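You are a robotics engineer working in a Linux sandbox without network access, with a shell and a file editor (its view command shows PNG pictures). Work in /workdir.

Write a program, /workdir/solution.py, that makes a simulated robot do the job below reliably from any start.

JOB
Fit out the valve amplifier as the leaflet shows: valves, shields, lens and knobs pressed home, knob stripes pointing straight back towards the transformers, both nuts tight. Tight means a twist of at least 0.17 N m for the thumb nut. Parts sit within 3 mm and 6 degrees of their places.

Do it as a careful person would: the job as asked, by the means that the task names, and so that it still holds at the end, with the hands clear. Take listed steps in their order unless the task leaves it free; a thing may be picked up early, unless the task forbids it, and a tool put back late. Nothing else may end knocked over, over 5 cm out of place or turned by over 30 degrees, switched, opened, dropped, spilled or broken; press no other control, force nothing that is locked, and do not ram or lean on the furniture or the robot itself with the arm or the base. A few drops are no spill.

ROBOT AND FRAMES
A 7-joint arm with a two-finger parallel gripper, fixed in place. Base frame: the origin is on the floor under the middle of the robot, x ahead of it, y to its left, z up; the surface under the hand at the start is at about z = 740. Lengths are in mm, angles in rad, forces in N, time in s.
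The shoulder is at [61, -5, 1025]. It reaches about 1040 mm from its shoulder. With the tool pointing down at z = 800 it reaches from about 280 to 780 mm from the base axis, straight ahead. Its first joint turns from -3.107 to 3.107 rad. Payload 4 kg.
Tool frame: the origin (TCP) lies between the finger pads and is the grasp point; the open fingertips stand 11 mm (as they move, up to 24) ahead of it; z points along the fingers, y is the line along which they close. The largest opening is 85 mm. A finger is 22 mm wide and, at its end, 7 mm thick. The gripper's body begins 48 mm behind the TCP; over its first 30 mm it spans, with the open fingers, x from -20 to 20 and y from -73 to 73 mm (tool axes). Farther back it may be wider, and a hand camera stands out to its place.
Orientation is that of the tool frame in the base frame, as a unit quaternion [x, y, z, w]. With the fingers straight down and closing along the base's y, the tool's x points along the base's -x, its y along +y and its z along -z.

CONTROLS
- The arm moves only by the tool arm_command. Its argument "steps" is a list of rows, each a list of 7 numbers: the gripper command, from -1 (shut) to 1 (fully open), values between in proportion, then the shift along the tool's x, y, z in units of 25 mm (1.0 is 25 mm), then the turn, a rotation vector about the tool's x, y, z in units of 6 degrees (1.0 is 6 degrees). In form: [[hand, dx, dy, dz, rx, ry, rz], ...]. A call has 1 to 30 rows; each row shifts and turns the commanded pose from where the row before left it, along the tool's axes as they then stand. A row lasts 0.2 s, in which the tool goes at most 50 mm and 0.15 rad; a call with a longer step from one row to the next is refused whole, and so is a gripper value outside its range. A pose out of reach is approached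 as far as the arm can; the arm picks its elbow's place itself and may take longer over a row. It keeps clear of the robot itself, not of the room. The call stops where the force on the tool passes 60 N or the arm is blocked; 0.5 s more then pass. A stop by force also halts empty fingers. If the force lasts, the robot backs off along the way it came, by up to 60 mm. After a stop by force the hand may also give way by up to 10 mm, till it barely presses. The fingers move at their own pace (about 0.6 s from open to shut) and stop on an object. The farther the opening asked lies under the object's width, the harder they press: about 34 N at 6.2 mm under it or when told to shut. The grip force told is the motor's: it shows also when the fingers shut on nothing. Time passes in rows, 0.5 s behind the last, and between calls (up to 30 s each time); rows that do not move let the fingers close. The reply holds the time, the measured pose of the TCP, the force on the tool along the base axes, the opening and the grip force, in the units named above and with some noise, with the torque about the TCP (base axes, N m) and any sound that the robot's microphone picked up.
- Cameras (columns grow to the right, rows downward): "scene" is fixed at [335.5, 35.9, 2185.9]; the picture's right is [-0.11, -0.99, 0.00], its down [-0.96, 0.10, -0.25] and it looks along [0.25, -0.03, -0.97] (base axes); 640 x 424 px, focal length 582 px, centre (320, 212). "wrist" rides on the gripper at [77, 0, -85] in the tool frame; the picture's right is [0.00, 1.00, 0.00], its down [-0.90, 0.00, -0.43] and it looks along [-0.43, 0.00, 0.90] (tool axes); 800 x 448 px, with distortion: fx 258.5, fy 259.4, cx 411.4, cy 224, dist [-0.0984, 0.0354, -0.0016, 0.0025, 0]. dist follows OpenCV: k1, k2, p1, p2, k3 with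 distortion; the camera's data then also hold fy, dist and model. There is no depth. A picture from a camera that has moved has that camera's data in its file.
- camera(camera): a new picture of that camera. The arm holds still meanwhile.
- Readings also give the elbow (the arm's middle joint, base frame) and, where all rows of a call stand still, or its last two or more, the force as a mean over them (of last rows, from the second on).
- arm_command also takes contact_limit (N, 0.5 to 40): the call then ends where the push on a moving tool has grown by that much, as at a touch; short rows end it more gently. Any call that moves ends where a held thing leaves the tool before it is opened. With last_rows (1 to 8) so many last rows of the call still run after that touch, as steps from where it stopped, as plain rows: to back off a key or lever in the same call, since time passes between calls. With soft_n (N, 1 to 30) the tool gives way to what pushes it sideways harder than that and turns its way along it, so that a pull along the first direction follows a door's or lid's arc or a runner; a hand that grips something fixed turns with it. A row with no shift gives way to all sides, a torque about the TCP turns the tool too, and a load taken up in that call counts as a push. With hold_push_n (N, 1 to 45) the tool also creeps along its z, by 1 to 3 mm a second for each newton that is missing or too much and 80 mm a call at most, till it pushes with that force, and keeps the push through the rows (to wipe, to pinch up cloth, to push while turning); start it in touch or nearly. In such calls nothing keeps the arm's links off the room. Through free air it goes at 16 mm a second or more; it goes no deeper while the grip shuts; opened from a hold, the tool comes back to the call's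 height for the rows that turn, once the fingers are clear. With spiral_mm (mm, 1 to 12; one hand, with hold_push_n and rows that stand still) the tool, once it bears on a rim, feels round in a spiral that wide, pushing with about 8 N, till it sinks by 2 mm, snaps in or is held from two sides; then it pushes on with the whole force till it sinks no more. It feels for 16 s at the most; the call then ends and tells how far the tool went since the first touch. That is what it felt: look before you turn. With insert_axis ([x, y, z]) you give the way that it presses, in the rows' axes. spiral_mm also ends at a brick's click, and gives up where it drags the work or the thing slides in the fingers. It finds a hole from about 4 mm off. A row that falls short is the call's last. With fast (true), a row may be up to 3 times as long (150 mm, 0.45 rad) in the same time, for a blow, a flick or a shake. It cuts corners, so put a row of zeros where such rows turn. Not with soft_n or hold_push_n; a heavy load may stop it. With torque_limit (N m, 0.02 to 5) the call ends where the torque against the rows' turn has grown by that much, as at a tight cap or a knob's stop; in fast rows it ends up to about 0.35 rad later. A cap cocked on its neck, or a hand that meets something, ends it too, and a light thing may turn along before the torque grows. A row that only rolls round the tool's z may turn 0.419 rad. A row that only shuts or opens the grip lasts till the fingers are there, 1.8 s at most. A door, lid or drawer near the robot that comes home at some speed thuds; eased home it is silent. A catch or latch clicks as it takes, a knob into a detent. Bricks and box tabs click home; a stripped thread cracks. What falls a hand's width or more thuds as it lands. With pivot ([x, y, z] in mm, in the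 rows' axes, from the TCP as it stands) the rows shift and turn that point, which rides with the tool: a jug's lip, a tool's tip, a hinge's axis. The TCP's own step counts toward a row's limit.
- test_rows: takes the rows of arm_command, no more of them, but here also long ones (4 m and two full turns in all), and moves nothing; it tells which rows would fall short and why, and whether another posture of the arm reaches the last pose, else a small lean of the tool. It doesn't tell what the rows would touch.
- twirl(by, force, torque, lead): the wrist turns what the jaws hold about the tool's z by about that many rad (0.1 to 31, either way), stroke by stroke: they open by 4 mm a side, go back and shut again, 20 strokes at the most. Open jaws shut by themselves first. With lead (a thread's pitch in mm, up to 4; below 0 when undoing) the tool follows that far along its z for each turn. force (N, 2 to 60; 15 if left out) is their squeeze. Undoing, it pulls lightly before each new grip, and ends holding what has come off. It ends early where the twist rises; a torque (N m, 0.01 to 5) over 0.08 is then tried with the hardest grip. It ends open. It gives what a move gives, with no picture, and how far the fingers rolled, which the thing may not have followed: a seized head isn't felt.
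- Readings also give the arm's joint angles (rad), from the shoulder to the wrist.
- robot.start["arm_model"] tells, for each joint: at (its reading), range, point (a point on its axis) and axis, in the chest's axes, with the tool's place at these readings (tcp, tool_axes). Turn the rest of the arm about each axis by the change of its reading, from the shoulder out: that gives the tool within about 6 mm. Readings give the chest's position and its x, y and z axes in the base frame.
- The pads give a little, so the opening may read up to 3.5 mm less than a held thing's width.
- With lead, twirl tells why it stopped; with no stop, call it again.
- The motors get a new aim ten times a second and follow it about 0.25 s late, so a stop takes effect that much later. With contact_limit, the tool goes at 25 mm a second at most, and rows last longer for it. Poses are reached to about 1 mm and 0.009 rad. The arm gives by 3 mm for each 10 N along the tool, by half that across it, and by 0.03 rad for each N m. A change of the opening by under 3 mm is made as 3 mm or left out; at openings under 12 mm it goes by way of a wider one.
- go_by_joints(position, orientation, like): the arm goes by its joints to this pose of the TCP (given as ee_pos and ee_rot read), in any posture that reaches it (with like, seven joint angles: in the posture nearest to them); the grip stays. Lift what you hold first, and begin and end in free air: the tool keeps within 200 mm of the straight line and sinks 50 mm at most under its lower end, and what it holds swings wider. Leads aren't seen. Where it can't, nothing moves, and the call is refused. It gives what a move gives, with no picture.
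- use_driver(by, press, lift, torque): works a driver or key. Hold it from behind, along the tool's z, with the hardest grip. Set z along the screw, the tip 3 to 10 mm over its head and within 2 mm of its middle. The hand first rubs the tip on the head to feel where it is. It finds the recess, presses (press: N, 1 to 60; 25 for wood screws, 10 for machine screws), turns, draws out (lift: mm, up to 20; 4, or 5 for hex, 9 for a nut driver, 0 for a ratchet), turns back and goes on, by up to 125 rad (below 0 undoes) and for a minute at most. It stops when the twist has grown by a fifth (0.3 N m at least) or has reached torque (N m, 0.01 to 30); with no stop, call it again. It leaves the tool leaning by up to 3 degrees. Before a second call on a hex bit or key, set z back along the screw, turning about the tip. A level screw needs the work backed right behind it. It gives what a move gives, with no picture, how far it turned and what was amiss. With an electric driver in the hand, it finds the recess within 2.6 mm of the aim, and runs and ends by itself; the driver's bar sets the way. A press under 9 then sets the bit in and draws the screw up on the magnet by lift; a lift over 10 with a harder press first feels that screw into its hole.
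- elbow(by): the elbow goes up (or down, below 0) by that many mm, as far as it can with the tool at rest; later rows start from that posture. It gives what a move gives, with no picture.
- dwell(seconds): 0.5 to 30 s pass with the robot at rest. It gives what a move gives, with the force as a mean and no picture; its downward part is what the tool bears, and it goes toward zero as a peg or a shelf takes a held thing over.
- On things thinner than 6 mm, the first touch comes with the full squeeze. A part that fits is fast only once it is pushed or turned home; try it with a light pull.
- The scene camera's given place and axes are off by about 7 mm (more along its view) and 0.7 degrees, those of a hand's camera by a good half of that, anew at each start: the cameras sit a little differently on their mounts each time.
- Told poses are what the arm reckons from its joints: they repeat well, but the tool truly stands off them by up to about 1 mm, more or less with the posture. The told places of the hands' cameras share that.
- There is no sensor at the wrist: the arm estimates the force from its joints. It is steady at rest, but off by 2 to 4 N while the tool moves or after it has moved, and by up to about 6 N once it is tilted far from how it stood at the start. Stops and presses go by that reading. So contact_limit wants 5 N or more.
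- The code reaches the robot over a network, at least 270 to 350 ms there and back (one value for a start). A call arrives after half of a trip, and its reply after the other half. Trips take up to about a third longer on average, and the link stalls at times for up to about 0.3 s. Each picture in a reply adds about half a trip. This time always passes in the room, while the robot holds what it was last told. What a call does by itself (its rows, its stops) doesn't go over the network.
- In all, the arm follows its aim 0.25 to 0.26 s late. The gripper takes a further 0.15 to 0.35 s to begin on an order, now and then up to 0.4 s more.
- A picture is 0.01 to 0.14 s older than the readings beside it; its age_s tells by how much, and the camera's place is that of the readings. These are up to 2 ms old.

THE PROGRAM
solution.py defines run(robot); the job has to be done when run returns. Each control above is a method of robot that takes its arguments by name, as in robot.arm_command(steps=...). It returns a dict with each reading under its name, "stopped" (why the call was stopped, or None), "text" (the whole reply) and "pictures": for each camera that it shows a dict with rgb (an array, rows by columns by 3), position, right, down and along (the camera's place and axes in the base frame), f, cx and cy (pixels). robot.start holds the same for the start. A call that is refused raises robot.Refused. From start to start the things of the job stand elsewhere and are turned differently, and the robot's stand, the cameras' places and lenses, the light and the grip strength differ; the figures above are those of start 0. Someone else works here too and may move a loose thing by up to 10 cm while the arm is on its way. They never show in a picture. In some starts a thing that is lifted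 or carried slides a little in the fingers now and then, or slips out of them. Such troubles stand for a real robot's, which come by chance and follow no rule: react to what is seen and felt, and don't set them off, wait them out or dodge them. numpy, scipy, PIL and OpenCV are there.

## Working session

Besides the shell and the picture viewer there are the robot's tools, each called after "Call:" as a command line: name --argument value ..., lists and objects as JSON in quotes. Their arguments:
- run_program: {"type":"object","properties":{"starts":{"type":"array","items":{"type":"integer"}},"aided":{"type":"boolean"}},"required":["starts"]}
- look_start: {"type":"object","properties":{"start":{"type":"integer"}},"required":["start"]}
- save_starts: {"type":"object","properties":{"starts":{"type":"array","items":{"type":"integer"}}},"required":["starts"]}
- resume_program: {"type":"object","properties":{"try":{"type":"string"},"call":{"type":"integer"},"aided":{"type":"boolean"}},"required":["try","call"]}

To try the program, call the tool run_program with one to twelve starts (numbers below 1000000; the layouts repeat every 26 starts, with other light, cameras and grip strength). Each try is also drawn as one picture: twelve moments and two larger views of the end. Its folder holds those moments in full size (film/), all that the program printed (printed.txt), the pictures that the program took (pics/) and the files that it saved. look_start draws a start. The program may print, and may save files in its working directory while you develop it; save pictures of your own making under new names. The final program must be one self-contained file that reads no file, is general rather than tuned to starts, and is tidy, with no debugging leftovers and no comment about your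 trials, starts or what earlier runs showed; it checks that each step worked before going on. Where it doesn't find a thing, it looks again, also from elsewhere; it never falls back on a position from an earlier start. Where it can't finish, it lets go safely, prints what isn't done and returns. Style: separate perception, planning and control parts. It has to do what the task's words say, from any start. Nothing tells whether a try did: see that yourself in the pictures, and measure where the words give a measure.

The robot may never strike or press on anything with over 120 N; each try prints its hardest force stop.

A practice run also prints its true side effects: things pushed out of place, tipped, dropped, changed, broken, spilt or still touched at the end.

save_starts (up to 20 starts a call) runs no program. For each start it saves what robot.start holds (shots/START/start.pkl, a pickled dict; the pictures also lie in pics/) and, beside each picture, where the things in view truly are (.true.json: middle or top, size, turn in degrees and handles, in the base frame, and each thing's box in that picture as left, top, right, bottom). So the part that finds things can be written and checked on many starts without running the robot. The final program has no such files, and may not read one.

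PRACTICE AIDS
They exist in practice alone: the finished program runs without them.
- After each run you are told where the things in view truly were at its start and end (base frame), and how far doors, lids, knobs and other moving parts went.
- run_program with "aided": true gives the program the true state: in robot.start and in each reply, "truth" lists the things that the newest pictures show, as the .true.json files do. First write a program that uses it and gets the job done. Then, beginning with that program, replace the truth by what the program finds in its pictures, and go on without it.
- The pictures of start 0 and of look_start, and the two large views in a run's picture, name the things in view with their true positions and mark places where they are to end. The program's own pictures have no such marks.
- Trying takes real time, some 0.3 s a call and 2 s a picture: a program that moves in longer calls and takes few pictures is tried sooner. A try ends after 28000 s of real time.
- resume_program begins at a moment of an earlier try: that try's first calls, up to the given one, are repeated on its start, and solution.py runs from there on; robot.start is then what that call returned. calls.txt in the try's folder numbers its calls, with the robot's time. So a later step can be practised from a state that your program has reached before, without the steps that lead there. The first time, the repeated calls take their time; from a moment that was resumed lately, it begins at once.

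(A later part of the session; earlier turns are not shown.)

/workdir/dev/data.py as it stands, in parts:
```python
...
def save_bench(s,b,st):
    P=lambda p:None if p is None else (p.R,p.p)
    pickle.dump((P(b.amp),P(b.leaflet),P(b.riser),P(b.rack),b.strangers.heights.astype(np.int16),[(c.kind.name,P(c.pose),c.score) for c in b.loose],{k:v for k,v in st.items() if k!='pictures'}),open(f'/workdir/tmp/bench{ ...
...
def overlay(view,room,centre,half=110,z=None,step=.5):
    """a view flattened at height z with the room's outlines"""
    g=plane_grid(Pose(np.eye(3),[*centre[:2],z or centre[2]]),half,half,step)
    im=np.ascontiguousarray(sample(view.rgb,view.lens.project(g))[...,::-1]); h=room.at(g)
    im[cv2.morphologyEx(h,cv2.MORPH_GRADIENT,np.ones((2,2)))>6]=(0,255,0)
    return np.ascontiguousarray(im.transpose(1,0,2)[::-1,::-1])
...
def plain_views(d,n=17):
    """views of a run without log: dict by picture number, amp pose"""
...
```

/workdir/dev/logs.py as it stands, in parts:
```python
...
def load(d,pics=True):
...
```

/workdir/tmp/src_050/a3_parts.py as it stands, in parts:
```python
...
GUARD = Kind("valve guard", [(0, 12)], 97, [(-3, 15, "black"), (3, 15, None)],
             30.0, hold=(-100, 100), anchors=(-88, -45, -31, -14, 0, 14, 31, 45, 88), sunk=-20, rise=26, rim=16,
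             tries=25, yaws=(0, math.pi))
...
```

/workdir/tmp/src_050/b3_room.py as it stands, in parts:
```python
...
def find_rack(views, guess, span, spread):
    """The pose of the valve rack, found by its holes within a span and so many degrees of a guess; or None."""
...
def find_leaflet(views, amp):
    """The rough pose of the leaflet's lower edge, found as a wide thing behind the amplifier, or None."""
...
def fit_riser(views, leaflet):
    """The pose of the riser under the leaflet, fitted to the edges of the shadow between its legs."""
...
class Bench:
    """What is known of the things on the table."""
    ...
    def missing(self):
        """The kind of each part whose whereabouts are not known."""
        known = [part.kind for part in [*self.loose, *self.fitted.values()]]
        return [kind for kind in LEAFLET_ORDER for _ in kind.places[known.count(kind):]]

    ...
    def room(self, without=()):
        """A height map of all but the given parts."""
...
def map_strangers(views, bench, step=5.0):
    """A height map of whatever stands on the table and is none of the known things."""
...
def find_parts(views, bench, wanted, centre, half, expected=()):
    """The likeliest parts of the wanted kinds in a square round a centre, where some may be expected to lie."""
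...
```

View /workdir/tmp/a.png

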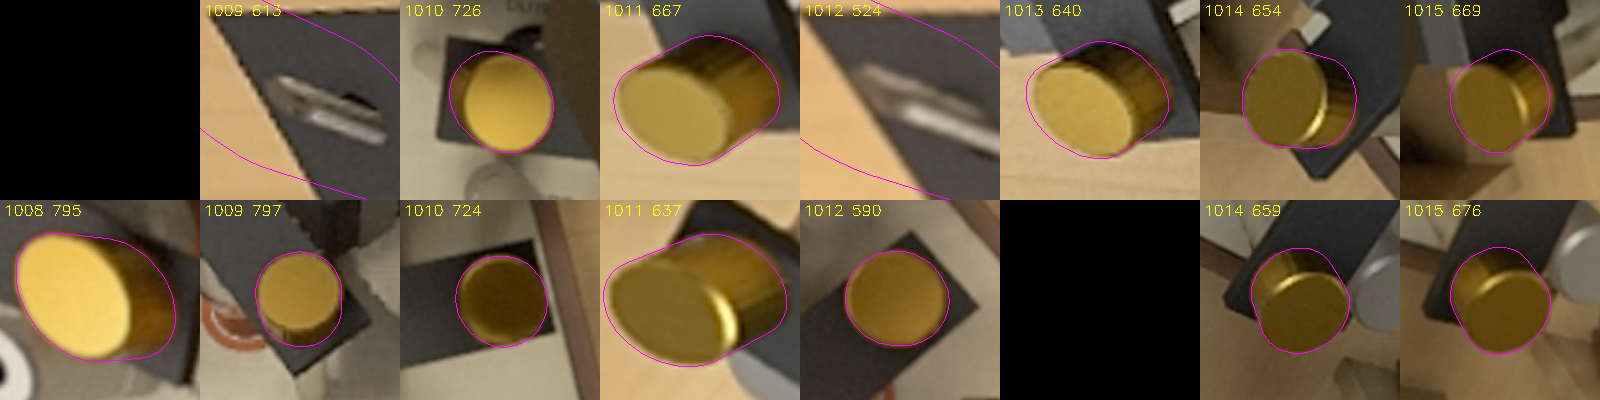

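Call:
run_program --starts '[1016,1017,1018,1019,1020,1021,1022,1023]'

```text
start 1016: the program ran to its end; ended at 1706 s after 626 calls; force stops 0; side effects: none; picture: runs/051_start1016/film.png
truly, at the start (base frame, mm): valve amplifier middle [675.0, -60.0, 821.0], turned -90.0 degrees; valve guard middle [681.0, -428.0, 757.0], turned -113.0 degrees; small valve middle [352.0, 49.0, 750.0], turned 140.0 degrees; small valve middle [523.0, 6.0, 750.0], turned -86.0 degrees; small valve middle [673.0, 254.0, 773.0], turned 178.0 degrees; output valve middle [901.0, 331.0, 755.0], turned -17.0 degrees; output valve middle [389.0, 98.0, 755.0], turned -169.0 degrees; rectifier valve middle [719.0, 410.0, 758.0], turned 57.0 degrees; valve shield middle [794.0, 227.0, 754.0], turned 84.0 degrees; valve shield middle [472.0, 126.0, 754.0], turned -37.0 degrees; valve shield middle [374.0, -11.0, 754.0], turned 16.0 degrees; amplifier knob middle [412.0, -156.0, 748.0], turned 145.0 degrees; amplifier knob middle [509.0, -332.0, 748.0], turned -116.0 degrees; amplifier knob middle [548.0, -279.0, 748.0], turned -95.0 degrees; amplifier knob middle [566.0, -367.0, 748.0], turned -18.0 degrees; lamp lens middle [589.0, -407.0, 748.0], turned -102.0 degrees
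truly, at the end (base frame, mm): valve amplifier middle [675.0, -60.0, 821.0], turned -90.0 degrees; valve guard middle [687.0, -59.0, 889.0], turned -90.0 degrees; small valve middle [633.0, -105.0, 813.0], turned 147.0 degrees; small valve middle [633.0, -45.0, 813.0], turned 68.0 degrees; small valve middle [632.0, 16.0, 813.0], turned 180.0 degrees; output valve middle [687.0, 2.0, 829.0], turned -178.0 degrees; output valve middle [687.0, -60.0, 829.0], turned 121.0 degrees; rectifier valve middle [687.0, -122.0, 831.0], turned 9.0 degrees; valve shield middle [633.0, 15.0, 819.0], turned 151.0 degrees; valve shield middle [633.0, -45.0, 819.0], turned 107.0 degrees; valve shield middle [633.0, -105.0, 819.0], turned -137.0 degrees; amplifier knob middle [590.0, -138.0, 803.0], turned -89.0 degrees; amplifier knob middle [590.0, -76.0, 803.0], turned -90.0 degrees; amplifier knob middle [590.0, 48.0, 803.0], turned -91.0 degrees; amplifier knob middle [590.0, -14.0, 803.0], turned -90.0 degrees; lamp lens middle [590.0, -184.0, 802.0], turned -88.0 degrees
All parts are fitted and both nuts are tight.

start 1017: the program ran to its end; ended at 2037 s after 742 calls; force stops 0; side effects: none; picture: runs/051_start1017/film.png
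truly, at the start (base frame, mm): valve amplifier middle [675.0, -60.0, 821.0], turned -90.0 degrees; valve guard middle [778.0, -415.0, 757.0], turned -92.0 degrees; small valve middle [533.0, 168.0, 750.0], turned 11.0 degrees; small valve middle [618.0, 392.0, 750.0], turned -129.0 degrees; small valve middle [742.0, 312.0, 750.0], turned 143.0 degrees; output valve middle [834.0, 396.0, 755.0], turned 115.0 degrees; output valve middle [776.0, 182.0, 755.0], turned -96.0 degrees; rectifier valve middle [451.0, 279.0, 758.0], turned 25.0 degrees; valve shield middle [786.0, 274.0, 754.0], turned -40.0 degrees; valve shield middle [448.0, 93.0, 754.0], turned -114.0 degrees; valve shield middle [463.0, 24.0, 754.0], turned 16.0 degrees; amplifier knob middle [493.0, -151.0, 748.0], turned -172.0 degrees; amplifier knob middle [606.0, -313.0, 748.0], turned -117.0 degrees; amplifier knob middle [666.0, -374.0, 748.0], turned -171.0 degrees; amplifier knob middle [686.0, -443.0, 748.0], turned -86.0 degrees; lamp lens middle [609.0, -497.0, 748.0], turned 84.0 degrees
truly, at the end (base frame, mm): valve amplifier middle [675.0, -60.0, 821.0], turned -90.0 degrees; valve guard middle [688.0, -60.0, 889.0], turned -90.0 degrees; small valve middle [634.0, -105.0, 813.0], turned -28.0 degrees; small valve middle [634.0, -45.0, 813.0], turned 60.0 degrees; small valve middle [633.0, 15.0, 813.0], turned 22.0 degrees; output valve middle [687.0, 2.0, 829.0], turned 168.0 degrees; output valve middle [688.0, -60.0, 829.0], turned 46.0 degrees; rectifier valve middle [688.0, -122.0, 831.0], turned 16.0 degrees; valve shield middle [633.0, 15.0, 819.0], turned 86.0 degrees; valve shield middle [633.0, -105.0, 819.0], turned -126.0 degrees; valve shield middle [633.0, -45.0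, 819.0], turned 161.0 degrees; amplifier knob middle [590.0, -138.0, 803.0], turned -91.0 degrees; amplifier knob middle [590.0, -76.0, 803.0], turned -90.0 degrees; amplifier knob middle [590.0, 48.0, 803.0], turned -89.0 degrees; amplifier knob middle [590.0, -14.0, 803.0], turned -90.0 degrees; lamp lens middle [590.0, -184.0, 802.0], turned 144.0 degrees
All parts are fitted and both nuts are tight.

start 1018: the program ran to its end; ended at 1822 s after 683 calls; force stops 0; side effects: none; picture: runs/051_start1018/film.png
truly, at the start (base frame, mm): valve amplifier middle [675.0, -60.0, 821.0], turned -90.0 degrees; valve guard middle [784.0, -393.0, 757.0], turned -81.0 degrees; small valve middle [531.0, 179.0, 750.0], turned -32.0 degrees; small valve middle [387.0, 235.0, 750.0], turned 99.0 degrees; small valve middle [692.0, 191.0, 750.0], turned -27.0 degrees; output valve middle [400.0, 173.0, 755.0], turned -13.0 degrees; output valve middle [466.0, -31.0, 755.0], turned 25.0 degrees; rectifier valve middle [849.0, 244.0, 758.0], turned 32.0 degrees; valve shield middle [748.0, 255.0, 754.0], turned -172.0 degrees; valve shield middle [872.0, 403.0, 754.0], turned 139.0 degrees; valve shield middle [477.0, 103.0, 754.0], turned 2.0 degrees; amplifier knob middle [559.0, -255.0, 748.0], turned 18.0 degrees; amplifier knob middle [673.0, -338.0, 748.0], turned -160.0 degrees; amplifier knob middle [611.0, -395.0, 748.0], turned -77.0 degrees; amplifier knob middle [452.0, -509.0, 748.0], turned -76.0 degrees; lamp lens middle [548.0, -359.0, 748.0], turned -131.0 degrees
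truly, at the end (base frame, mm): valve amplifier middle [675.0, -60.0, 821.0], turned -90.0 degrees; valve guard middle [687.0, -60.0, 889.0], turned -90.0 degrees; small valve middle [633.0, -45.0, 813.0], turned 107.0 degrees; small valve middle [633.0, -105.0, 813.0], turned 145.0 degrees; output valve middle [687.0, -60.0, 829.0], turned 105.0 degrees; output valve middle [687.0, 2.0, 829.0], turned 77.0 degrees; rectifier valve middle [687.0, -122.0, 831.0], turned 74.0 degrees; valve shield middle [633.0, -45.0, 819.0], turned 124.0 degrees; valve shield middle [633.0, 15.0, 819.0], turned 150.0 degrees; valve shield middle [633.0, -105.0, 819.0], turned -153.0 degrees; amplifier knob middle [590.0, -138.0, 803.0], turned -88.0 degrees; amplifier knob middle [590.0, -14.0, 803.0], turned -90.0 degrees; amplifier knob middle [590.0, 48.0, 803.0], turned -90.0 degrees; amplifier knob middle [590.0, -76.0, 803.0], turned -90.0 degrees; lamp lens middle [590.0, -184.0, 802.0], turned -116.0 degrees; thumb nut middle [687.0, -172.0, 899.0], turned 135.0 degrees
All parts are fitted and both nuts are tight.

start 1019: the program ran to its end; ended at 1760 s after 633 calls; force stops 0; side effects: none; picture: runs/051_start1019/film.png
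truly, at the start (base frame, mm): valve amplifier middle [625.0, -260.0, 821.0], turned -90.0 degrees; valve guard middle [691.0, -616.0, 757.0], turned -79.0 degrees; small valve middle [864.0, 115.0, 750.0], turned -107.0 degrees; small valve middle [446.0, 135.0, 750.0], turned 172.0 degrees; small valve middle [439.0, -234.0, 750.0], turned -98.0 degrees; output valve middle [839.0, 172.0, 755.0], turned 128.0 degrees; output valve middle [380.0, -141.0, 755.0], turned 15.0 degrees; rectifier valve middle [683.0, 170.0, 758.0], turned -52.0 degrees; valve shield middle [759.0, 27.0, 754.0], turned 67.0 degrees; valve shield middle [452.0, -158.0, 754.0], turned -23.0 degrees; valve shield middle [713.0, -48.0, 754.0], turned -92.0 degrees; amplifier knob middle [587.0, -468.0, 748.0], turned 135.0 degrees; amplifier knob middle [512.0, -490.0, 748.0], turned -145.0 degrees; amplifier knob middle [485.0, -582.0, 748.0], turned 25.0 degrees; amplifier knob middle [455.0, -660.0, 748.0], turned 98.0 degrees; lamp lens middle [563.0, -625.0, 748.0], turned -154.0 degrees
truly, at the end (base frame, mm): valve amplifier middle [625.0, -260.0, 821.0], turned -90.0 degrees; valve guard middle [637.0, -260.0, 889.0], turned -90.0 degrees; small valve middle [583.0, -185.0, 813.0], turned 35.0 degrees; small valve middle [583.0, -305.0, 813.0], turned 153.0 degrees; small valve middle [583.0, -245.0, 813.0], turned 113.0 degrees; output valve middle [637.0, -198.0, 829.0], turned 167.0 degrees; output valve middle [637.0, -260.0, 829.0], turned 107.0 degrees; rectifier valve middle [637.0, -322.0, 831.0], turned 91.0 degrees; valve shield middle [583.0, -185.0, 819.0], turned 122.0 degrees; valve shield middle [583.0, -305.0, 819.0], turned -151.0 degrees; valve shield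 middle [583.0, -245.0, 819.0], turned 135.0 degrees; amplifier knob middle [540.0, -276.0, 803.0], turned -95.0 degrees; amplifier knob middle [540.0, -338.0, 803.0], turned -88.0 degrees; amplifier knob middle [540.0, -214.0, 803.0], turned -90.0 degrees; amplifier knob middle [540.0, -152.0, 803.0], turned -90.0 degrees; lamp lens middle [540.0, -384.0, 802.0], turned -124.0 degrees
All parts are fitted and both nuts are tight.

start 1020: the program ran to its end; ended at 2201 s after 924 calls; force stops 0; side effects: none; picture: runs/051_start1020/film.png
truly, at the start (base frame, mm): valve amplifier middle [625.0, -60.0, 821.0], turned -90.0 degrees; valve guard middle [663.0, -413.0, 757.0], turned -82.0 degrees; small valve middle [765.0, 317.0, 750.0], turned -15.0 degrees; small valve middle [478.0, 37.0, 750.0], turned -144.0 degrees; small valve middle [664.0, 359.0, 750.0], turned -57.0 degrees; output valve middle [487.0, 389.0, 755.0], turned -8.0 degrees; output valve middle [658.0, 166.0, 755.0], turned 20.0 degrees; rectifier valve middle [635.0, 279.0, 758.0], turned 5.0 degrees; valve shield middle [350.0, 193.0, 754.0], turned -42.0 degrees; valve shield middle [806.0, 202.0, 754.0], turned -70.0 degrees; valve shield middle [381.0, 55.0, 754.0], turned 151.0 degrees; amplifier knob middle [529.0, -261.0, 748.0], turned -59.0 degrees; amplifier knob middle [484.0, -333.0, 748.0], turned -177.0 degrees; amplifier knob middle [410.0, -357.0, 748.0], turned -133.0 degrees; amplifier knob middle [546.0, -353.0, 748.0], turned 171.0 degrees; lamp lens middle [463.0, -397.0, 748.0], turned 63.0 degrees
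truly, at the end (base frame, mm): valve amplifier middle [625.0, -60.0, 821.0], turned -90.0 degrees; valve guard middle [637.0, -60.0, 889.0], turned -90.0 degrees; small valve middle [583.0, -105.0, 813.0], turned 149.0 degrees; small valve middle [583.0, -45.0, 813.0], turned 33.0 degrees; output valve middle [637.0, -60.0, 829.0], turned 107.0 degrees; output valve middle [637.0, 2.0, 829.0], turned -178.0 degrees; rectifier valve middle [637.0, -122.0, 831.0], turned -7.0 degrees; valve shield middle [583.0, -105.0, 819.0], turned -150.0 degrees; valve shield middle [583.0, 15.0, 819.0], turned -128.0 degrees; valve shield middle [583.0, -45.0, 819.0], turned 117.0 degrees; amplifier knob middle [540.0, -76.0, 803.0], turned -91.0 degrees; amplifier knob middle [540.0, 48.0, 803.0], turned -91.0 degrees; amplifier knob middle [540.0, -138.0, 803.0], turned -91.0 degrees; amplifier knob middle [540.0, -14.0, 803.0], turned -92.0 degrees; lamp lens middle [540.0, -184.0, 802.0], turned 91.0 degrees; thumb nut middle [637.0, -172.0, 899.0], turned 14.0 degrees
All parts are fitted and both nuts are tight.

start 1021: the program ran to its end; ended at 1638 s after 609 calls; force stops 0; side effects: none; picture: runs/051_start1021/film.png
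truly, at the start (base frame, mm): valve amplifier middle [625.0, -10.0, 821.0], turned -90.0 degrees; valve guard middle [673.0, -320.0, 757.0], turned -83.0 degrees; small valve middle [719.0, 456.0, 750.0], turned -155.0 degrees; small valve middle [519.0, 423.0, 750.0], turned 94.0 degrees; small valve middle [444.0, 112.0, 750.0], turned -4.0 degrees; output valve middle [615.0, 458.0, 755.0], turned -114.0 degrees; output valve middle [744.0, 385.0, 755.0], turned -9.0 degrees; rectifier valve middle [427.0, 311.0, 758.0], turned 55.0 degrees; valve shield middle [739.0, 289.0, 754.0], turned -165.0 degrees; valve shield middle [679.0, 202.0, 754.0], turned -19.0 degrees; valve shield middle [380.0, 184.0, 754.0], turned -82.0 degrees; amplifier knob middle [340.0, -62.0, 748.0], turned -131.0 degrees; amplifier knob middle [400.0, -202.0, 748.0], turned 176.0 degrees; amplifier knob middle [457.0, -345.0, 748.0], turned -48.0 degrees; amplifier knob middle [549.0, -411.0, 748.0], turned -68.0 degrees; lamp lens middle [501.0, -316.0, 748.0], turned 99.0 degrees
truly, at the end (base frame, mm): valve amplifier middle [625.0, -10.0, 821.0], turned -90.0 degrees; valve guard middle [637.0, -9.0, 889.0], turned -90.0 degrees; small valve middle [583.0, 5.0, 813.0], turned 151.0 degrees; small valve middle [583.0, -55.0, 813.0], turned 145.0 degrees; small valve middle [583.0, 65.0, 813.0], turned 26.0 degrees; output valve middle [638.0, 52.0, 829.0], turned 137.0 degrees; output valve middle [637.0, -10.0, 829.0], turned 108.0 degrees; rectifier valve middle [637.0, -72.0, 831.0], turned 91.0 degrees; valve shield middle [583.0, 5.0, 819.0], turned -117.0 degrees; valve shield middle [583.0, -55.0, 819.0], turned -69.0 degrees; valve shield middle [583.0, 65.0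, 819.0], turned 136.0 degrees; amplifier knob middle [540.0, 98.0, 803.0], turned -91.0 degrees; amplifier knob middle [540.0, -88.0, 803.0], turned -91.0 degrees; amplifier knob middle [540.0, 36.0, 803.0], turned -90.0 degrees; amplifier knob middle [540.0, -26.0, 803.0], turned -91.0 degrees; lamp lens middle [540.0, -134.0, 802.0], turned 115.0 degrees
All parts are fitted and both nuts are tight.

start 1022: the program ran to its end; ended at 1662 s after 624 calls; force stops 0; side effects: none; picture: runs/051_start1022/film.png
truly, at the start (base frame, mm): valve amplifier middle [725.0, -110.0, 821.0], turned -90.0 degrees; valve guard middle [836.0, -443.0, 757.0], turned -67.0 degrees; small valve middle [562.0, 62.0, 750.0], turned -138.0 degrees; small valve middle [846.0, 282.0, 750.0], turned 155.0 degrees; small valve middle [755.0, 267.0, 750.0], turned -174.0 degrees; output valve middle [548.0, -4.0, 755.0], turned -11.0 degrees; output valve middle [848.0, 149.0, 755.0], turned -37.0 degrees; rectifier valve middle [807.0, 312.0, 758.0], turned -153.0 degrees; valve shield middle [537.0, 335.0, 754.0], turned 39.0 degrees; valve shield middle [400.0, 170.0, 754.0], turned 66.0 degrees; valve shield middle [633.0, 319.0, 754.0], turned -153.0 degrees; amplifier knob middle [443.0, -219.0, 748.0], turned 127.0 degrees; amplifier knob middle [493.0, -300.0, 748.0], turned -138.0 degrees; amplifier knob middle [700.0, -455.0, 748.0], turned -46.0 degrees; amplifier knob middle [569.0, -393.0, 748.0], turned 21.0 degrees; lamp lens middle [410.0, -364.0, 748.0], turned -121.0 degrees
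truly, at the end (base frame, mm): valve amplifier middle [725.0, -110.0, 821.0], turned -90.0 degrees; valve guard middle [736.0, -109.0, 889.0], turned -90.0 degrees; small valve middle [683.0, -155.0, 813.0], turned 148.0 degrees; output valve middle [737.0, -110.0, 829.0], turned 47.0 degrees; output valve middle [737.0, -48.0, 829.0], turned 78.0 degrees; rectifier valve middle [737.0, -172.0, 831.0], turned 175.0 degrees; valve shield middle [683.0, -95.0, 819.0], turned -175.0 degrees; valve shield middle [683.0, -155.0, 819.0], turned -132.0 degrees; valve shield middle [683.0, -35.0, 819.0], turned 125.0 degrees; amplifier knob middle [640.0, -188.0, 803.0], turned -91.0 degrees; amplifier knob middle [640.0, -126.0, 803.0], turned -89.0 degrees; amplifier knob middle [640.0, -2.0, 803.0], turned -89.0 degrees; amplifier knob middle [640.0, -64.0, 803.0], turned -90.0 degrees; lamp lens middle [640.0, -234.0, 802.0], turned -91.0 degrees; thumb nut middle [737.0, -222.0, 899.0], turned 150.0 degrees; thumb nut middle [737.0, 2.0, 899.0], turned -109.0 degrees
All parts are fitted and both nuts are tight.

start 1023: the program ran to its end; ended at 2189 s after 941 calls; force stops 0; side effects: none; picture: runs/051_start1023/film.png
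truly, at the start (base frame, mm): valve amplifier middle [675.0, -10.0, 821.0], turned -90.0 degrees; valve guard middle [734.0, -376.0, 757.0], turned -113.0 degrees; small valve middle [583.0, 430.0, 750.0], turned 101.0 degrees; small valve middle [499.0, 120.0, 750.0], turned 140.0 degrees; small valve middle [479.0, -53.0, 750.0], turned -178.0 degrees; output valve middle [843.0, 338.0, 755.0], turned 86.0 degrees; output valve middle [713.0, 201.0, 755.0], turned 36.0 degrees; rectifier valve middle [440.0, 42.0, 758.0], turned 84.0 degrees; valve shield middle [424.0, 178.0, 754.0], turned 51.0 degrees; valve shield middle [882.0, 248.0, 754.0], turned -133.0 degrees; valve shield middle [788.0, 404.0, 754.0], turned -21.0 degrees; amplifier knob middle [524.0, -224.0, 748.0], turned -81.0 degrees; amplifier knob middle [518.0, -306.0, 748.0], turned -171.0 degrees; amplifier knob middle [529.0, -348.0, 748.0], turned -97.0 degrees; amplifier knob middle [626.0, -448.0, 748.0], turned 40.0 degrees; lamp lens middle [559.0, -422.0, 748.0], turned 177.0 degrees
truly, at the end (base frame, mm): valve amplifier middle [675.0, -10.0, 821.0], turned -90.0 degrees; valve guard middle [734.0, -376.0, 757.0], turned -113.0 degrees; small valve middle [635.0, 5.0, 813.0], turned 79.0 degrees; small valve middle [634.0, -54.0, 813.0], turned 111.0 degrees; small valve middle [633.0, 65.0, 813.0], turned 142.0 degrees; output valve middle [689.0, -9.0, 829.0], turned 108.0 degrees; output valve middle [688.0, 52.0, 829.0], turned 123.0 degrees; rectifier valve middle [687.0, -71.0, 831.0], turned 91.0 degrees; valve shield middle [633.0, 65.0, 819.0], turned 117.0 degrees; valve shield middle [814.0, 181.0, 754.0], turned -176.0 degrees; valve shield middle [633.0, -55.0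, 819.0], turned -148.0 degrees; amplifier knob middle [524.0, -224.0, 748.0], turned -81.0 degrees; amplifier knob middle [518.0, -306.0, 748.0], turned -171.0 degrees; amplifier knob middle [529.0, -348.0, 748.0], turned -97.0 degrees; amplifier knob middle [626.0, -448.0, 748.0], turned 40.0 degrees; lamp lens middle [559.0, -422.0, 748.0], turned 177.0 degrees
Stopped: a valve shield could not be found or fitted
Not fitted: valve shield, valve guard, thumb nut, thumb nut, knob, knob, knob, knob, lamp lens
```

```bash
cd /workdir; export OMP_NUM_THREADS=1; python - <<'E'
from dev.data import *
V,amp=plain_views('runs/051_start1023')
print(amp.p)
import json
for n in V.calls[17:]:
    j=json.load(open('runs/051_start1023/pics/%03d_wrist.json'%n)); p=np.array(j['position']); a=np.array(j['along']); t=p+a*(750-p[2])/a[2]
    print(n,p.round().astype(int).tolist(),t[:2].round().astype(int).tolist(),end=' | ')
E
```

```text
[675.88  -8.26 791.66]
48 [674, 254, 1080] [735, 276] | 50 [540, 478, 1079] [588, 521] | 53 [731, 175, 1108] [722, 191] | 55 [731, 175, 939] [724, 183] | 77 [419, 305, 1113] [390, 432] | 80 [421, 305, 946] [407, 373] | 109 [835, 308, 1111] [867, 348] | 112 [855, 318, 946] [874, 342] | 132 [444, 290, 1109] [279, 474] | 134 [444, 290, 937] [357, 384] | 169 [448, 42, 1114] [371, 50] | 171 [447, 42, 949] [405, 47] | 183 [563, -70, 1000] [1375, -68] | 204 [481, 4, 1109] [485, -242] | 206 [480, 5, 938] [482, -124] | 241 [449, 62, 1084] [554, 184] | 243 [451, 62, 915] [501, 122] | 261 [379, 364, 1108] [541, 181] | 263 [379, 363, 937] [466, 269] | 300 [645, 443, 1094] [536, 421] | 302 [644, 443, 926] [588, 432] | 321 [454, 281, 1108] [286, 463] | 323 [454, 281, 937] [368, 378] | 353 [426, 181, 1114] [380, 118] | 355 [427, 180, 946] [402, 148] | 380 [766, 374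, 1113] [855, 386] | 382 [782, 387, 948] [829, 393] | 400 [426, 309, 1114] [413, 383] | 402 [426, 309, 946] [418, 351] | 444 [770, 214, 1060] [1133, 292] | 446 [771, 214, 914] [967, 254] | 459 [728, 220, 1080] [773, 235] | 461 [755, 94, 1079] [871, 267] | 464 [681, 340, 1080] [824, 247] | 466 [829, 355, 1059] [1038, 45] | 468 [830, 355, 914] [940, 190] | 482 [728, 218, 1080] [775, 232] | 484 [754, 92, 1079] [873, 263] | 487 [681, 338, 1079] [825, 247] | 489 [819, 362, 1060] [1030, 56] | 491 [819, 363, 915] [931, 200] | 505 [726, 228, 1079] [766, 240] | 507 [754, 101, 1079] [862, 272] | 510 [676, 347, 1079] [816, 253] | 512 [843, 238, 1098] [1037, 323] | 514 [853, 245, 936] [956, 292] | 526 [731, 208, 1080] [705, 200] | 528 [756, 81, 1079] [801, 230] | 531 [685, 329, 1079] [753, 213] | 533 [768, 225, 1109] [940, 49] | 536 [767, 225, 963] [868, 121] | 548 [738, 181, 1079] [689, 170] | 550 [748, 54, 1079] [786, 195] | 554 [687, 300, 1079] [738, 181] | 556 [752, 227, 1103] [1056, 122] | 558 [752, 226, 955] [929, 163] | 569 [738, 179, 1080] [694, 169] | 571 [752, 51, 1080] [792, 193] | 576 [693, 299, 1079] [743, 180] | 579 [330, 188, 1079] [330, 188] | 581 [365, -106, 1080] [364, -106] | 583 [375, -209, 1080] [360, -202] | 585 [427, 51, 1079] [410, 48] | 587 [316, 291, 1080] [302, 281] | 589 [353, 448, 1079] [352, 448] | 591 [530, 212, 1080] [529, 211] | 593 [564, -82, 1079] [563, -81] | 595 [448, -353, 1080] [448, -354] | 597 [588, -416, 1079] [642, -453] | 599 [698, -177, 1079] [762, -194] | 601 [715, 85, 1079] [781, 93] | 603 [637, 336, 1079] [695, 366] | 605 [476, 540, 1080] [519, 591] | 608 [757, 208, 1109] [984, 117] | 610 [756, 208, 963] [893, 154] | 622 [738, 182, 1080] [690, 170] | 624 [748, 54, 1079] [787, 196] | 627 [688, 300, 1079] [738, 182] | 629 [696, 243, 1035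] [1063, 53] | 631 [696, 242, 894] [882, 145] | 644 [737, 185, 1080] [681, 170] | 646 [740, 57, 1080] [779, 197] | 649 [680, 300, 1080] [730, 182] | 651 [760, 177, 1111] [812, 177] | 653 [772, 183, 947] [801, 183] | 664 [738, 180, 1079] [688, 167] | 666 [749, 52, 1080] [786, 193] | 669 [689, 299, 1079] [739, 179] | 672 [791, 250, 1103] [1015, 17] | 674 [798, 255, 951] [926, 122] | 687 [741, 172, 1080] [693, 160] | 689 [750, 43, 1079] [789, 185] | 693 [693, 290, 1080] [741, 171] | 695 [745, 219, 1103] [1023, 51] | 697 [745, 219, 955] [906, 123] | 711 [740, 172, 1080] [688, 160] | 713 [747, 44, 1079] [786, 185] | 717 [690, 290, 1079] [738, 171] | 720 [330, 188, 1080] [329, 188] | 722 [365, -105, 1079] [365, -106] | 724 [375, -210, 1080] [361, -201] | 726 [427, 51, 1080] [410, 48] | 728 [316, 292, 1079] [304, 280] | 730 [353, 448, 1080] [353, 448] | 732 [530, 211, 1080] [529, 212] | 734 [565, -82, 1079] [564, -81] | 736 [447, -353, 1080] [448, -352] | 738 [588, -416, 1079] [642, -453] | 740 [698, -176, 1080] [761, -194] | 742 [715, 85, 1079] [780, 92] | 744 [638, 336, 1079] [694, 366] | 746 [475, 542, 1079] [518, 590] | 749 [615, 121, 1081] [615, 121] | 751 [616, -8, 1082] [616, -7] | 753 [616, -138, 1080] [615, -138] | 755 [716, 123, 1081] [714, 122] | 757 [717, -8, 1081] [715, -8] | 759 [716, -138, 1081] [715, -138] | 761 [367, 97, 1080] [368, 97] | 763 [325, -196, 1079] [325, -195] | 765 [308, -299, 1080] [295, -287] | 767 [426, -61, 1079] [409, -58] | 769 [380, 201, 1079] [365, 193] | 771 [456, 342, 1079] [456, 343] | 773 [566, 68, 1079] [565, 69] | 775 [523, -223, 1080] [524, -223] | 777 [342, -455, 1080] [342, -456] | 779 [461, -553, 1080] [503, -603] | 781 [629, -350, 1080] [686, -382] | 783 [713, -102, 1079] [777, -111] | 785 [702, 161, 1080] [765, 175] | 787 [598,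 402, 1079] [651, 438] | 789 [615, 122, 1081] [615, 123] | 791 [616, -8, 1081] [616, -7] | 794 [616, -137, 1081] [616, -137] | 796 [716, 122, 1081] [715, 121] | 798 [716, -9, 1080] [715, -8] | 800 [717, -139, 1080] [716, -138] | 802 [352, 143, 1080] [352, 145] | 804 [348, -153, 1079] [349, -152] | 806 [345, -258, 1080] [331, -246] | 808 [430, -6, 1079] [414, -5] | 810 [351, 248, 1080] [338, 238] | 812 [408, 398, 1079] [408, 398] | 814 [552, 141, 1080] [551, 142] | 816 [548, -154, 1080] [548, -155] | 818 [398, -408, 1080] [399, -408] | 820 [530, -488, 1079] [576, -533] | 822 [668, -266, 1080] [731, -291] | 824 [720, -9, 1080] [785, -11] | 826 [675, 250, 1079] [737, 273] | 828 [540, 475, 1080] [590, 519] | 830 [614, 121, 1082] [616, 121] | 832 [616, -8, 1081] [614, -9] | 834 [617, -138, 1080] [615, -138] | 836 [716, 122, 1080] [714, 123] | 838 [716, -9, 1081] [715, -8] | 841 [717, -138, 1081] [715, -138] | 843 [330, 189, 1079] [330, 188] | 845 [364, -106, 1080] [365, -105] | 847 [375, -210, 1079] [361, -202] | 849 [427, 50, 1079] [410, 49] | 851 [316, 292, 1079] [303, 280] | 853 [353, 448, 1079] [353, 448] | 855 [529, 211, 1079] [529, 211] | 857 [564, -82, 1079] [563, -82] | 859 [447, -353, 1079] [447, -353] | 861 [588, -416, 1079] [642, -453] | 863 [698, -178, 1079] [761, -193] | 865 [715, 84, 1079] [780, 93] | 867 [638, 335, 1079] [695, 366] | 869 [475, 541, 1079] [517, 590] | 871 [615, 122, 1081] [615, 122] | 873 [616, -8, 1081] [616, -8] | 875 [617, -138, 1080] [616, -137] | 877 [715, 121, 1082] [714, 123] | 879 [716, -9, 1082] [715, -8] | 881 [717, -138, 1081] [715, -138] | 884 [368, 97, 1080] [367, 97] | 886 [325, -196, 1080] [326, -197] | 888 [308, -300, 1080] [297, -287] | 890 [425, -60, 1080] [410, -59] | 892 [380, 201, 1079] [365, 193] | 894 [456, 342, 1080] [457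, 343] | 896 [566, 68, 1080] [566, 69] | 898 [524, -224, 1080] [525, -223] | 900 [342, -456, 1080] [341, -455] | 902 [461, -553, 1080] [503, -604] | 904 [629, -351, 1080] [686, -383] | 906 [713, -102, 1079] [778, -112] | 908 [702, 161, 1080] [766, 175] | 910 [598, 402, 1080] [653, 437] | 912 [615, 122, 1081] [616, 123] | 914 [616, -7, 1081] [616, -7] | 916 [616, -138, 1081] [617, -139] | 918 [715, 123, 1081] [715, 122] | 920 [716, -8, 1080] [715, -8] | 922 [717, -139, 1081] [716, -138] | 924 [352, 144, 1080] [351, 144] | 926 [348, -152, 1080] [348, -151] | 928 [345, -256, 1080] [331, -247] | 931 [430, -5, 1079] [412, -4] | 933 [351, 249, 1080] [338, 239] | 935 [408, 399, 1079] [407, 398] | 937 [553, 141, 1080] [552, 142] | 939 [549, -155, 1080] [549, -154] | 941 [398, -408, 1080] [398, -406] | 943 [530, -489, 1080] [577, -532] | 945 [669, -266, 1080] [730, -291] | 947 [720, -9, 1080] [785, -9] | 949 [676, 250, 1079] [736, 273] | 951 [541, 475, 1079] [590, 518] | 953 [616, 120, 1081] [616, 121] | 955 [615, -8, 1081] [616, -8] | 957 [616, -138, 1081] [617, -138] | 959 [716, 122, 1081] [715, 124] | 961 [716, -8, 1081] [715, -7] | 963 [717, -138, 1080] [716, -137] | 965 [330, 189, 1079] [331, 188] | 967 [365, -106, 1080] [365, -104] | 969 [376, -210, 1079] [361, -202] | 971 [427, 51, 1079] [411, 50] | 973 [316, 292, 1080] [304, 282] | 975 [354, 448, 1079] [353, 448] | 977 [529, 211, 1080] [529, 211] | 979 [564, -82, 1079] [564, -80] | 981 [447, -353, 1079] [447, -352] | 983 [588, -415, 1079] [642, -453] | 986 [697, -178, 1079] [760, -194] | 988 [715, 84, 1079] [780, 92] | 990 [637, 335, 1079] [694, 365] | 992 [475, 541, 1078] [518, 589] | 994 [615, 123, 1082] [616, 123] | 996 [617, -7, 1081] [615, -6] | 998 [617, -138, 1080] [615, -137] | 1000 [716, 121, 1081] [715, 122] | 1002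 [716, -8, 1081] [715, -7] | 1004 [717, -138, 1081] [716, -137] | 
```

View /workdir/runs/051_start1023/film.png

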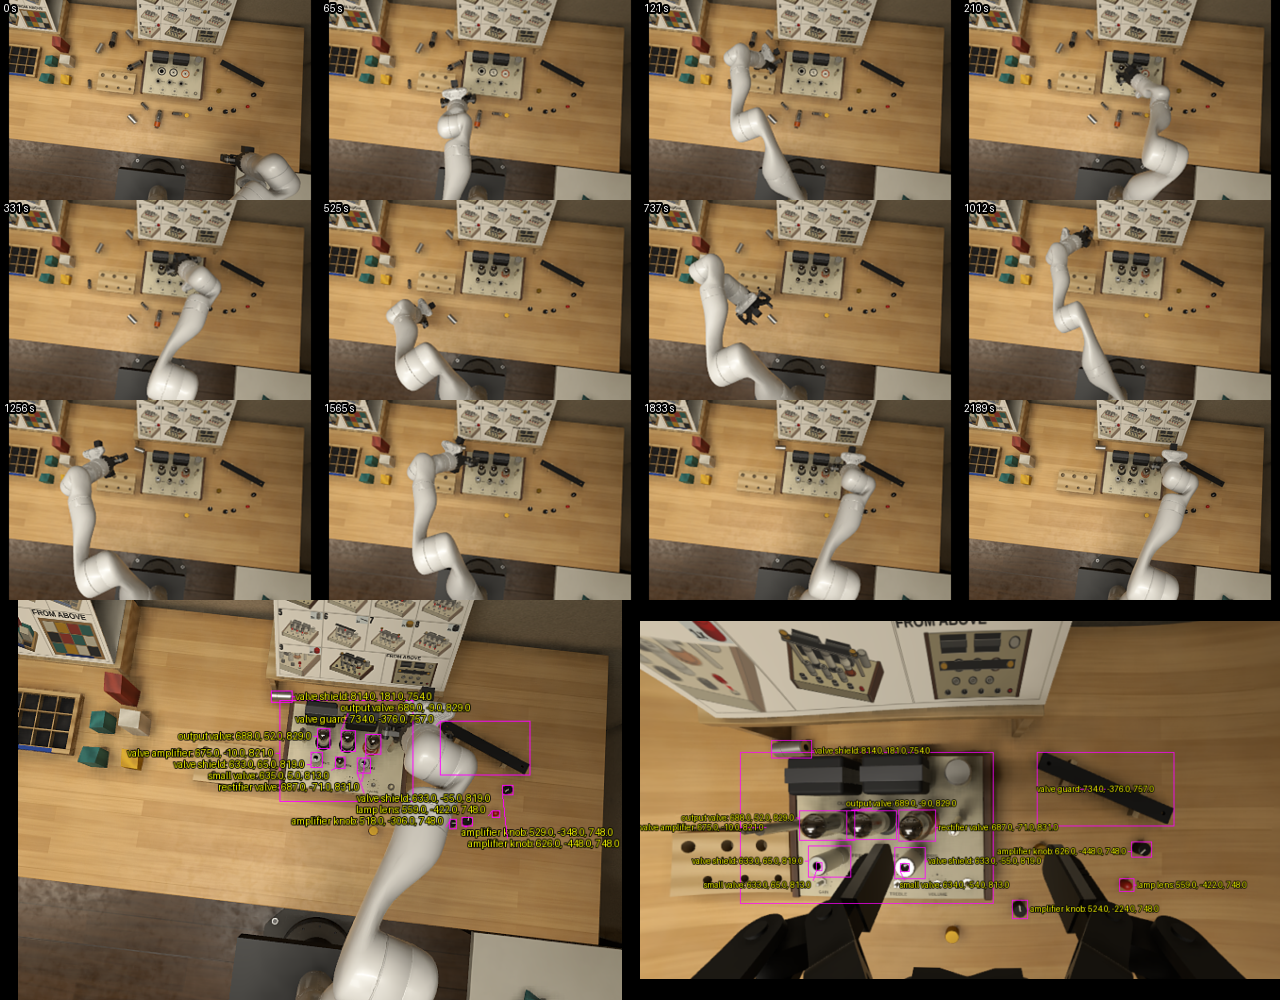

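```bash
cd /workdir && export OMP_NUM_THREADS=1; cat > tmp/g1.py <<'E'
import sys; sys.path.insert(0,'/workdir')
from dev.data import *
d='runs/051_start1023'; V,amp=plain_views(d); W=[V[n] for n in V.calls[:19]]
W=[V[n] for n in V.calls if n<=50]
lf=find_leaflet(W,amp); b=Bench(amp,lf,fit_riser(W,lf),find_rack(W,amp,560,178)); b.loose=find_parts(W,b,b.missing(),amp.p,640)
b.guard_rest=next(p.pose for p in b.loose if p.kind is GUARD); b.strangers=map_strangers(W,b)
st=pickle.load(open('tmp/bench9.pkl','rb'))[-1]
save_bench('x1023',b,st)
b.loose=[]; room=b.room(); T=[]
for n in [48,459,482,505,526,548,569,622,644,664,687,711]:
    im=overlay(V[n],room,np.array([820,220,754.]),130,754,.8); cv2.putText(im,str(n),(5,20),0,.7,(0,255,255),2); T.append(im)
cv2.imwrite('tmp/a.png',np.vstack([np.hstack(T[i:i+4]) for i in range(0,12,4)]))
E
python tmp/g1.py; ls runs/051_start1023/pics | head -4; sed -n 405,700p runs/051_start1023/calls.txt | awk '{printf "%s:%s:%s ",$1,$2,substr($4,1,3)}'
```

```text
000_scene.json
000_scene.png
000_wrist.json
000_wrist.png
405:956.2:arm 406:957.4:arm 407:960.1:arm 408:961.9:arm 409:970.0:go_ 410:970.3:cam 411:976.5:go_ 412:976.8:cam 413:981.5:go_ 414:985.8:go_ 415:986.1:cam 416:998.9:go_ 417:999.2:cam 418:1001.7:arm 419:1002.0:cam 420:1004.0:arm 421:1005.4:arm 422:1006.7:arm 423:1009.1:arm 424:1011.9:arm 425:1013.0:arm 426:1016.0:arm 427:1017.8:arm 428:1019.2:arm 429:1021.9:arm 430:1023.7:arm 431:1026.9:go_ 432:1027.2:cam 433:1032.9:go_ 434:1033.2:cam 435:1037.9:go_ 436:1042.3:go_ 437:1042.6:cam 438:1056.3:go_ 439:1056.6:cam 440:1059.0:arm 441:1059.4:cam 442:1061.6:arm 443:1063.2:arm 444:1064.2:arm 445:1066.6:arm 446:1069.0:arm 447:1070.2:arm 448:1073.2:arm 449:1075.0:arm 450:1076.2:arm 451:1078.9:arm 452:1080.7:arm 453:1083.8:go_ 454:1084.1:cam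 455:1089.6:go_ 456:1090.0:cam 457:1094.4:go_ 458:1098.6:go_ 459:1098.8:cam 460:1109.6:go_ 461:1109.9:cam 462:1112.6:arm 463:1112.9:cam 464:1115.5:arm 465:1117.2:arm 466:1118.2:arm 467:1120.7:arm 468:1127.6:arm 469:1130.1:arm 470:1131.5:arm 471:1134.3:arm 472:1136.0:arm 473:1142.4:go_ 474:1142.7:cam 475:1146.4:go_ 476:1146.7:cam 477:1150.0:go_ 478:1153.0:go_ 479:1153.3:cam 480:1163.9:go_ 481:1164.2:cam 482:1166.2:arm 483:1168.6:arm 484:1168.9:cam 485:1170.5:arm 486:1171.5:arm 487:1173.9:arm 488:1176.3:arm 489:1179.3:arm 490:1181.1:arm 491:1182.6:arm 492:1185.2:arm 493:1186.8:arm 494:1193.0:go_ 495:1193.3:cam 496:1196.8:go_ 497:1197.1:cam 498:1198.9:go_ 499:1202.5:go_ 500:1204.1:go_ 501:1204.4:cam 502:1216.5:go_ 503:1216.8:cam 504:1219.2:arm 505:1219.5:cam 506:1221.5:arm 507:1222.9:arm 508:1225.3:arm 509:1227.5:arm 510:1230.6:arm 511:1232.4:arm 512:1233.8:arm 513:1236.5:arm 514:1238.1:arm 515:1245.4:go_ 516:1245.7:cam 517:1249.1:go_ 518:1249.4:cam 519:1251.3:go_ 520:1254.8:go_ 521:1256.4:go_ 522:1256.7:cam 523:1262.4:go_ 524:1267.3:go_ 525:1267.6:cam 526:1271.2:go_ 527:1271.5:cam 528:1278.7:go_ 529:1279.0:cam 530:1282.2:go_ 531:1282.5:cam 532:1285.9:go_ 533:1286.2:cam 534:1288.2:go_ 535:1288.5:cam 536:1291.2:go_ 537:1291.5:cam 538:1294.3:go_ 539:1294.6:cam 540:1297.3:go_ 541:1297.6:cam 542:1299.7:go_ 543:1300.0:cam 544:1302.2:go_ 545:1302.6:cam 546:1304.9:go_ 547:1305.2:cam 548:1307.5:go_ 549:1307.8:cam 550:1310.8:go_ 551:1311.0:cam 552:1329.9:go_ 553:1330.1:cam 554:1332.6:arm 555:1332.9:cam 556:1335.6:arm 557:1337.0:arm 558:1338.0:arm 559:1340.4:arm 560:1342.7:arm 561:1345.7:arm 562:1347.5:arm 563:1348.9:arm 564:1351.5:arm 565:1353.8:arm 566:1360.3:go_ 567:1360.6:cam 568:1364.0:go_ 569:1364.3:cam 570:1367.4:go_ 571:1370.3:go_ 572:1370.6:cam 573:1388.0:go_ 574:1388.3:cam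 575:1390.7:arm 576:1391.1:cam 577:1393.1:arm 578:1394.5:arm 579:1395.5:arm 580:1397.9:arm 581:1400.6:arm 582:1403.7:arm 583:1405.5:arm 584:1406.9:arm 585:1409.3:arm 586:1411.0:arm 587:1418.2:go_ 588:1418.6:cam 589:1422.2:go_ 590:1422.5:cam 591:1425.7:go_ 592:1428.6:go_ 593:1428.9:cam 594:1437.3:go_ 595:1437.7:cam 596:1440.3:arm 597:1440.6:cam 598:1442.9:arm 599:1444.3:arm 600:1445.3:arm 601:1447.7:arm 602:1449.5:arm 603:1451.9:arm 604:1453.2:arm 605:1456.2:arm 606:1457.6:arm 607:1463.0:go_ 608:1463.3:cam 609:1466.8:go_ 610:1467.1:cam 611:1470.2:go_ 612:1473.1:go_ 613:1473.4:cam 614:1484.1:go_ 615:1484.5:cam 616:1486.9:arm 617:1487.3:cam 618:1489.0:arm 619:1490.4:arm 620:1491.4:arm 621:1493.8:arm 622:1496.2:arm 623:1499.5:arm 624:1501.3:arm 625:1502.8:arm 626:1505.4:arm 627:1506.6:arm 628:1510.2:go_ 629:1513.7:go_ 630:1514.0:cam 631:1517.4:go_ 632:1517.7:cam 633:1519.6:go_ 634:1523.1:go_ 635:1524.8:go_ 636:1525.1:cam 637:1536.7:go_ 638:1537.0:cam 639:1539.4:arm 640:1539.8:cam 641:1542.5:arm 642:1543.9:arm 643:1545.0:arm 644:1547.4:arm 645:1549.8:arm 646:1552.8:arm 647:1554.7:arm 648:1556.1:arm 649:1558.7:arm 650:1560.4:arm 651:1564.5:go_ 652:1568.5:go_ 653:1568.8:cam 654:1572.3:go_ 655:1572.6:cam 656:1574.5:go_ 657:1578.0:go_ 658:1579.6:go_ 659:1579.9:cam 660:1594.9:go_ 661:1599.8:go_ 662:1600.2:cam 663:1603.7:go_ 664:1604.0:cam 665:1611.2:go_ 666:1611.6:cam 667:1614.7:go_ 668:1615.0:cam 669:1618.2:go_ 670:1618.5:cam 671:1620.7:go_ 672:1621.0:cam 673:1623.7:go_ 674:1624.0:cam 675:1626.8:go_ 676:1627.1:cam 677:1629.9:go_ 678:1630.2:cam 679:1632.3:go_ 680:1632.6:cam 681:1634.9:go_ 682:1635.2:cam 683:1637.6:go_ 684:1637.9:cam 685:1640.1:go_ 686:1640.4:cam 687:1642.8:go_ 688:1643.2:cam 689:1650.5:go_ 690:1650.9:cam 691:1653.3:go_ 692:1653.6:cam 693:1656.2:go_ 694:1656.6:cam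 695:1660.0:go_ 696:1660.3:cam 697:1662.4:go_ 698:1662.7:cam 699:1664.9:go_ 700:1665.2:cam 
```

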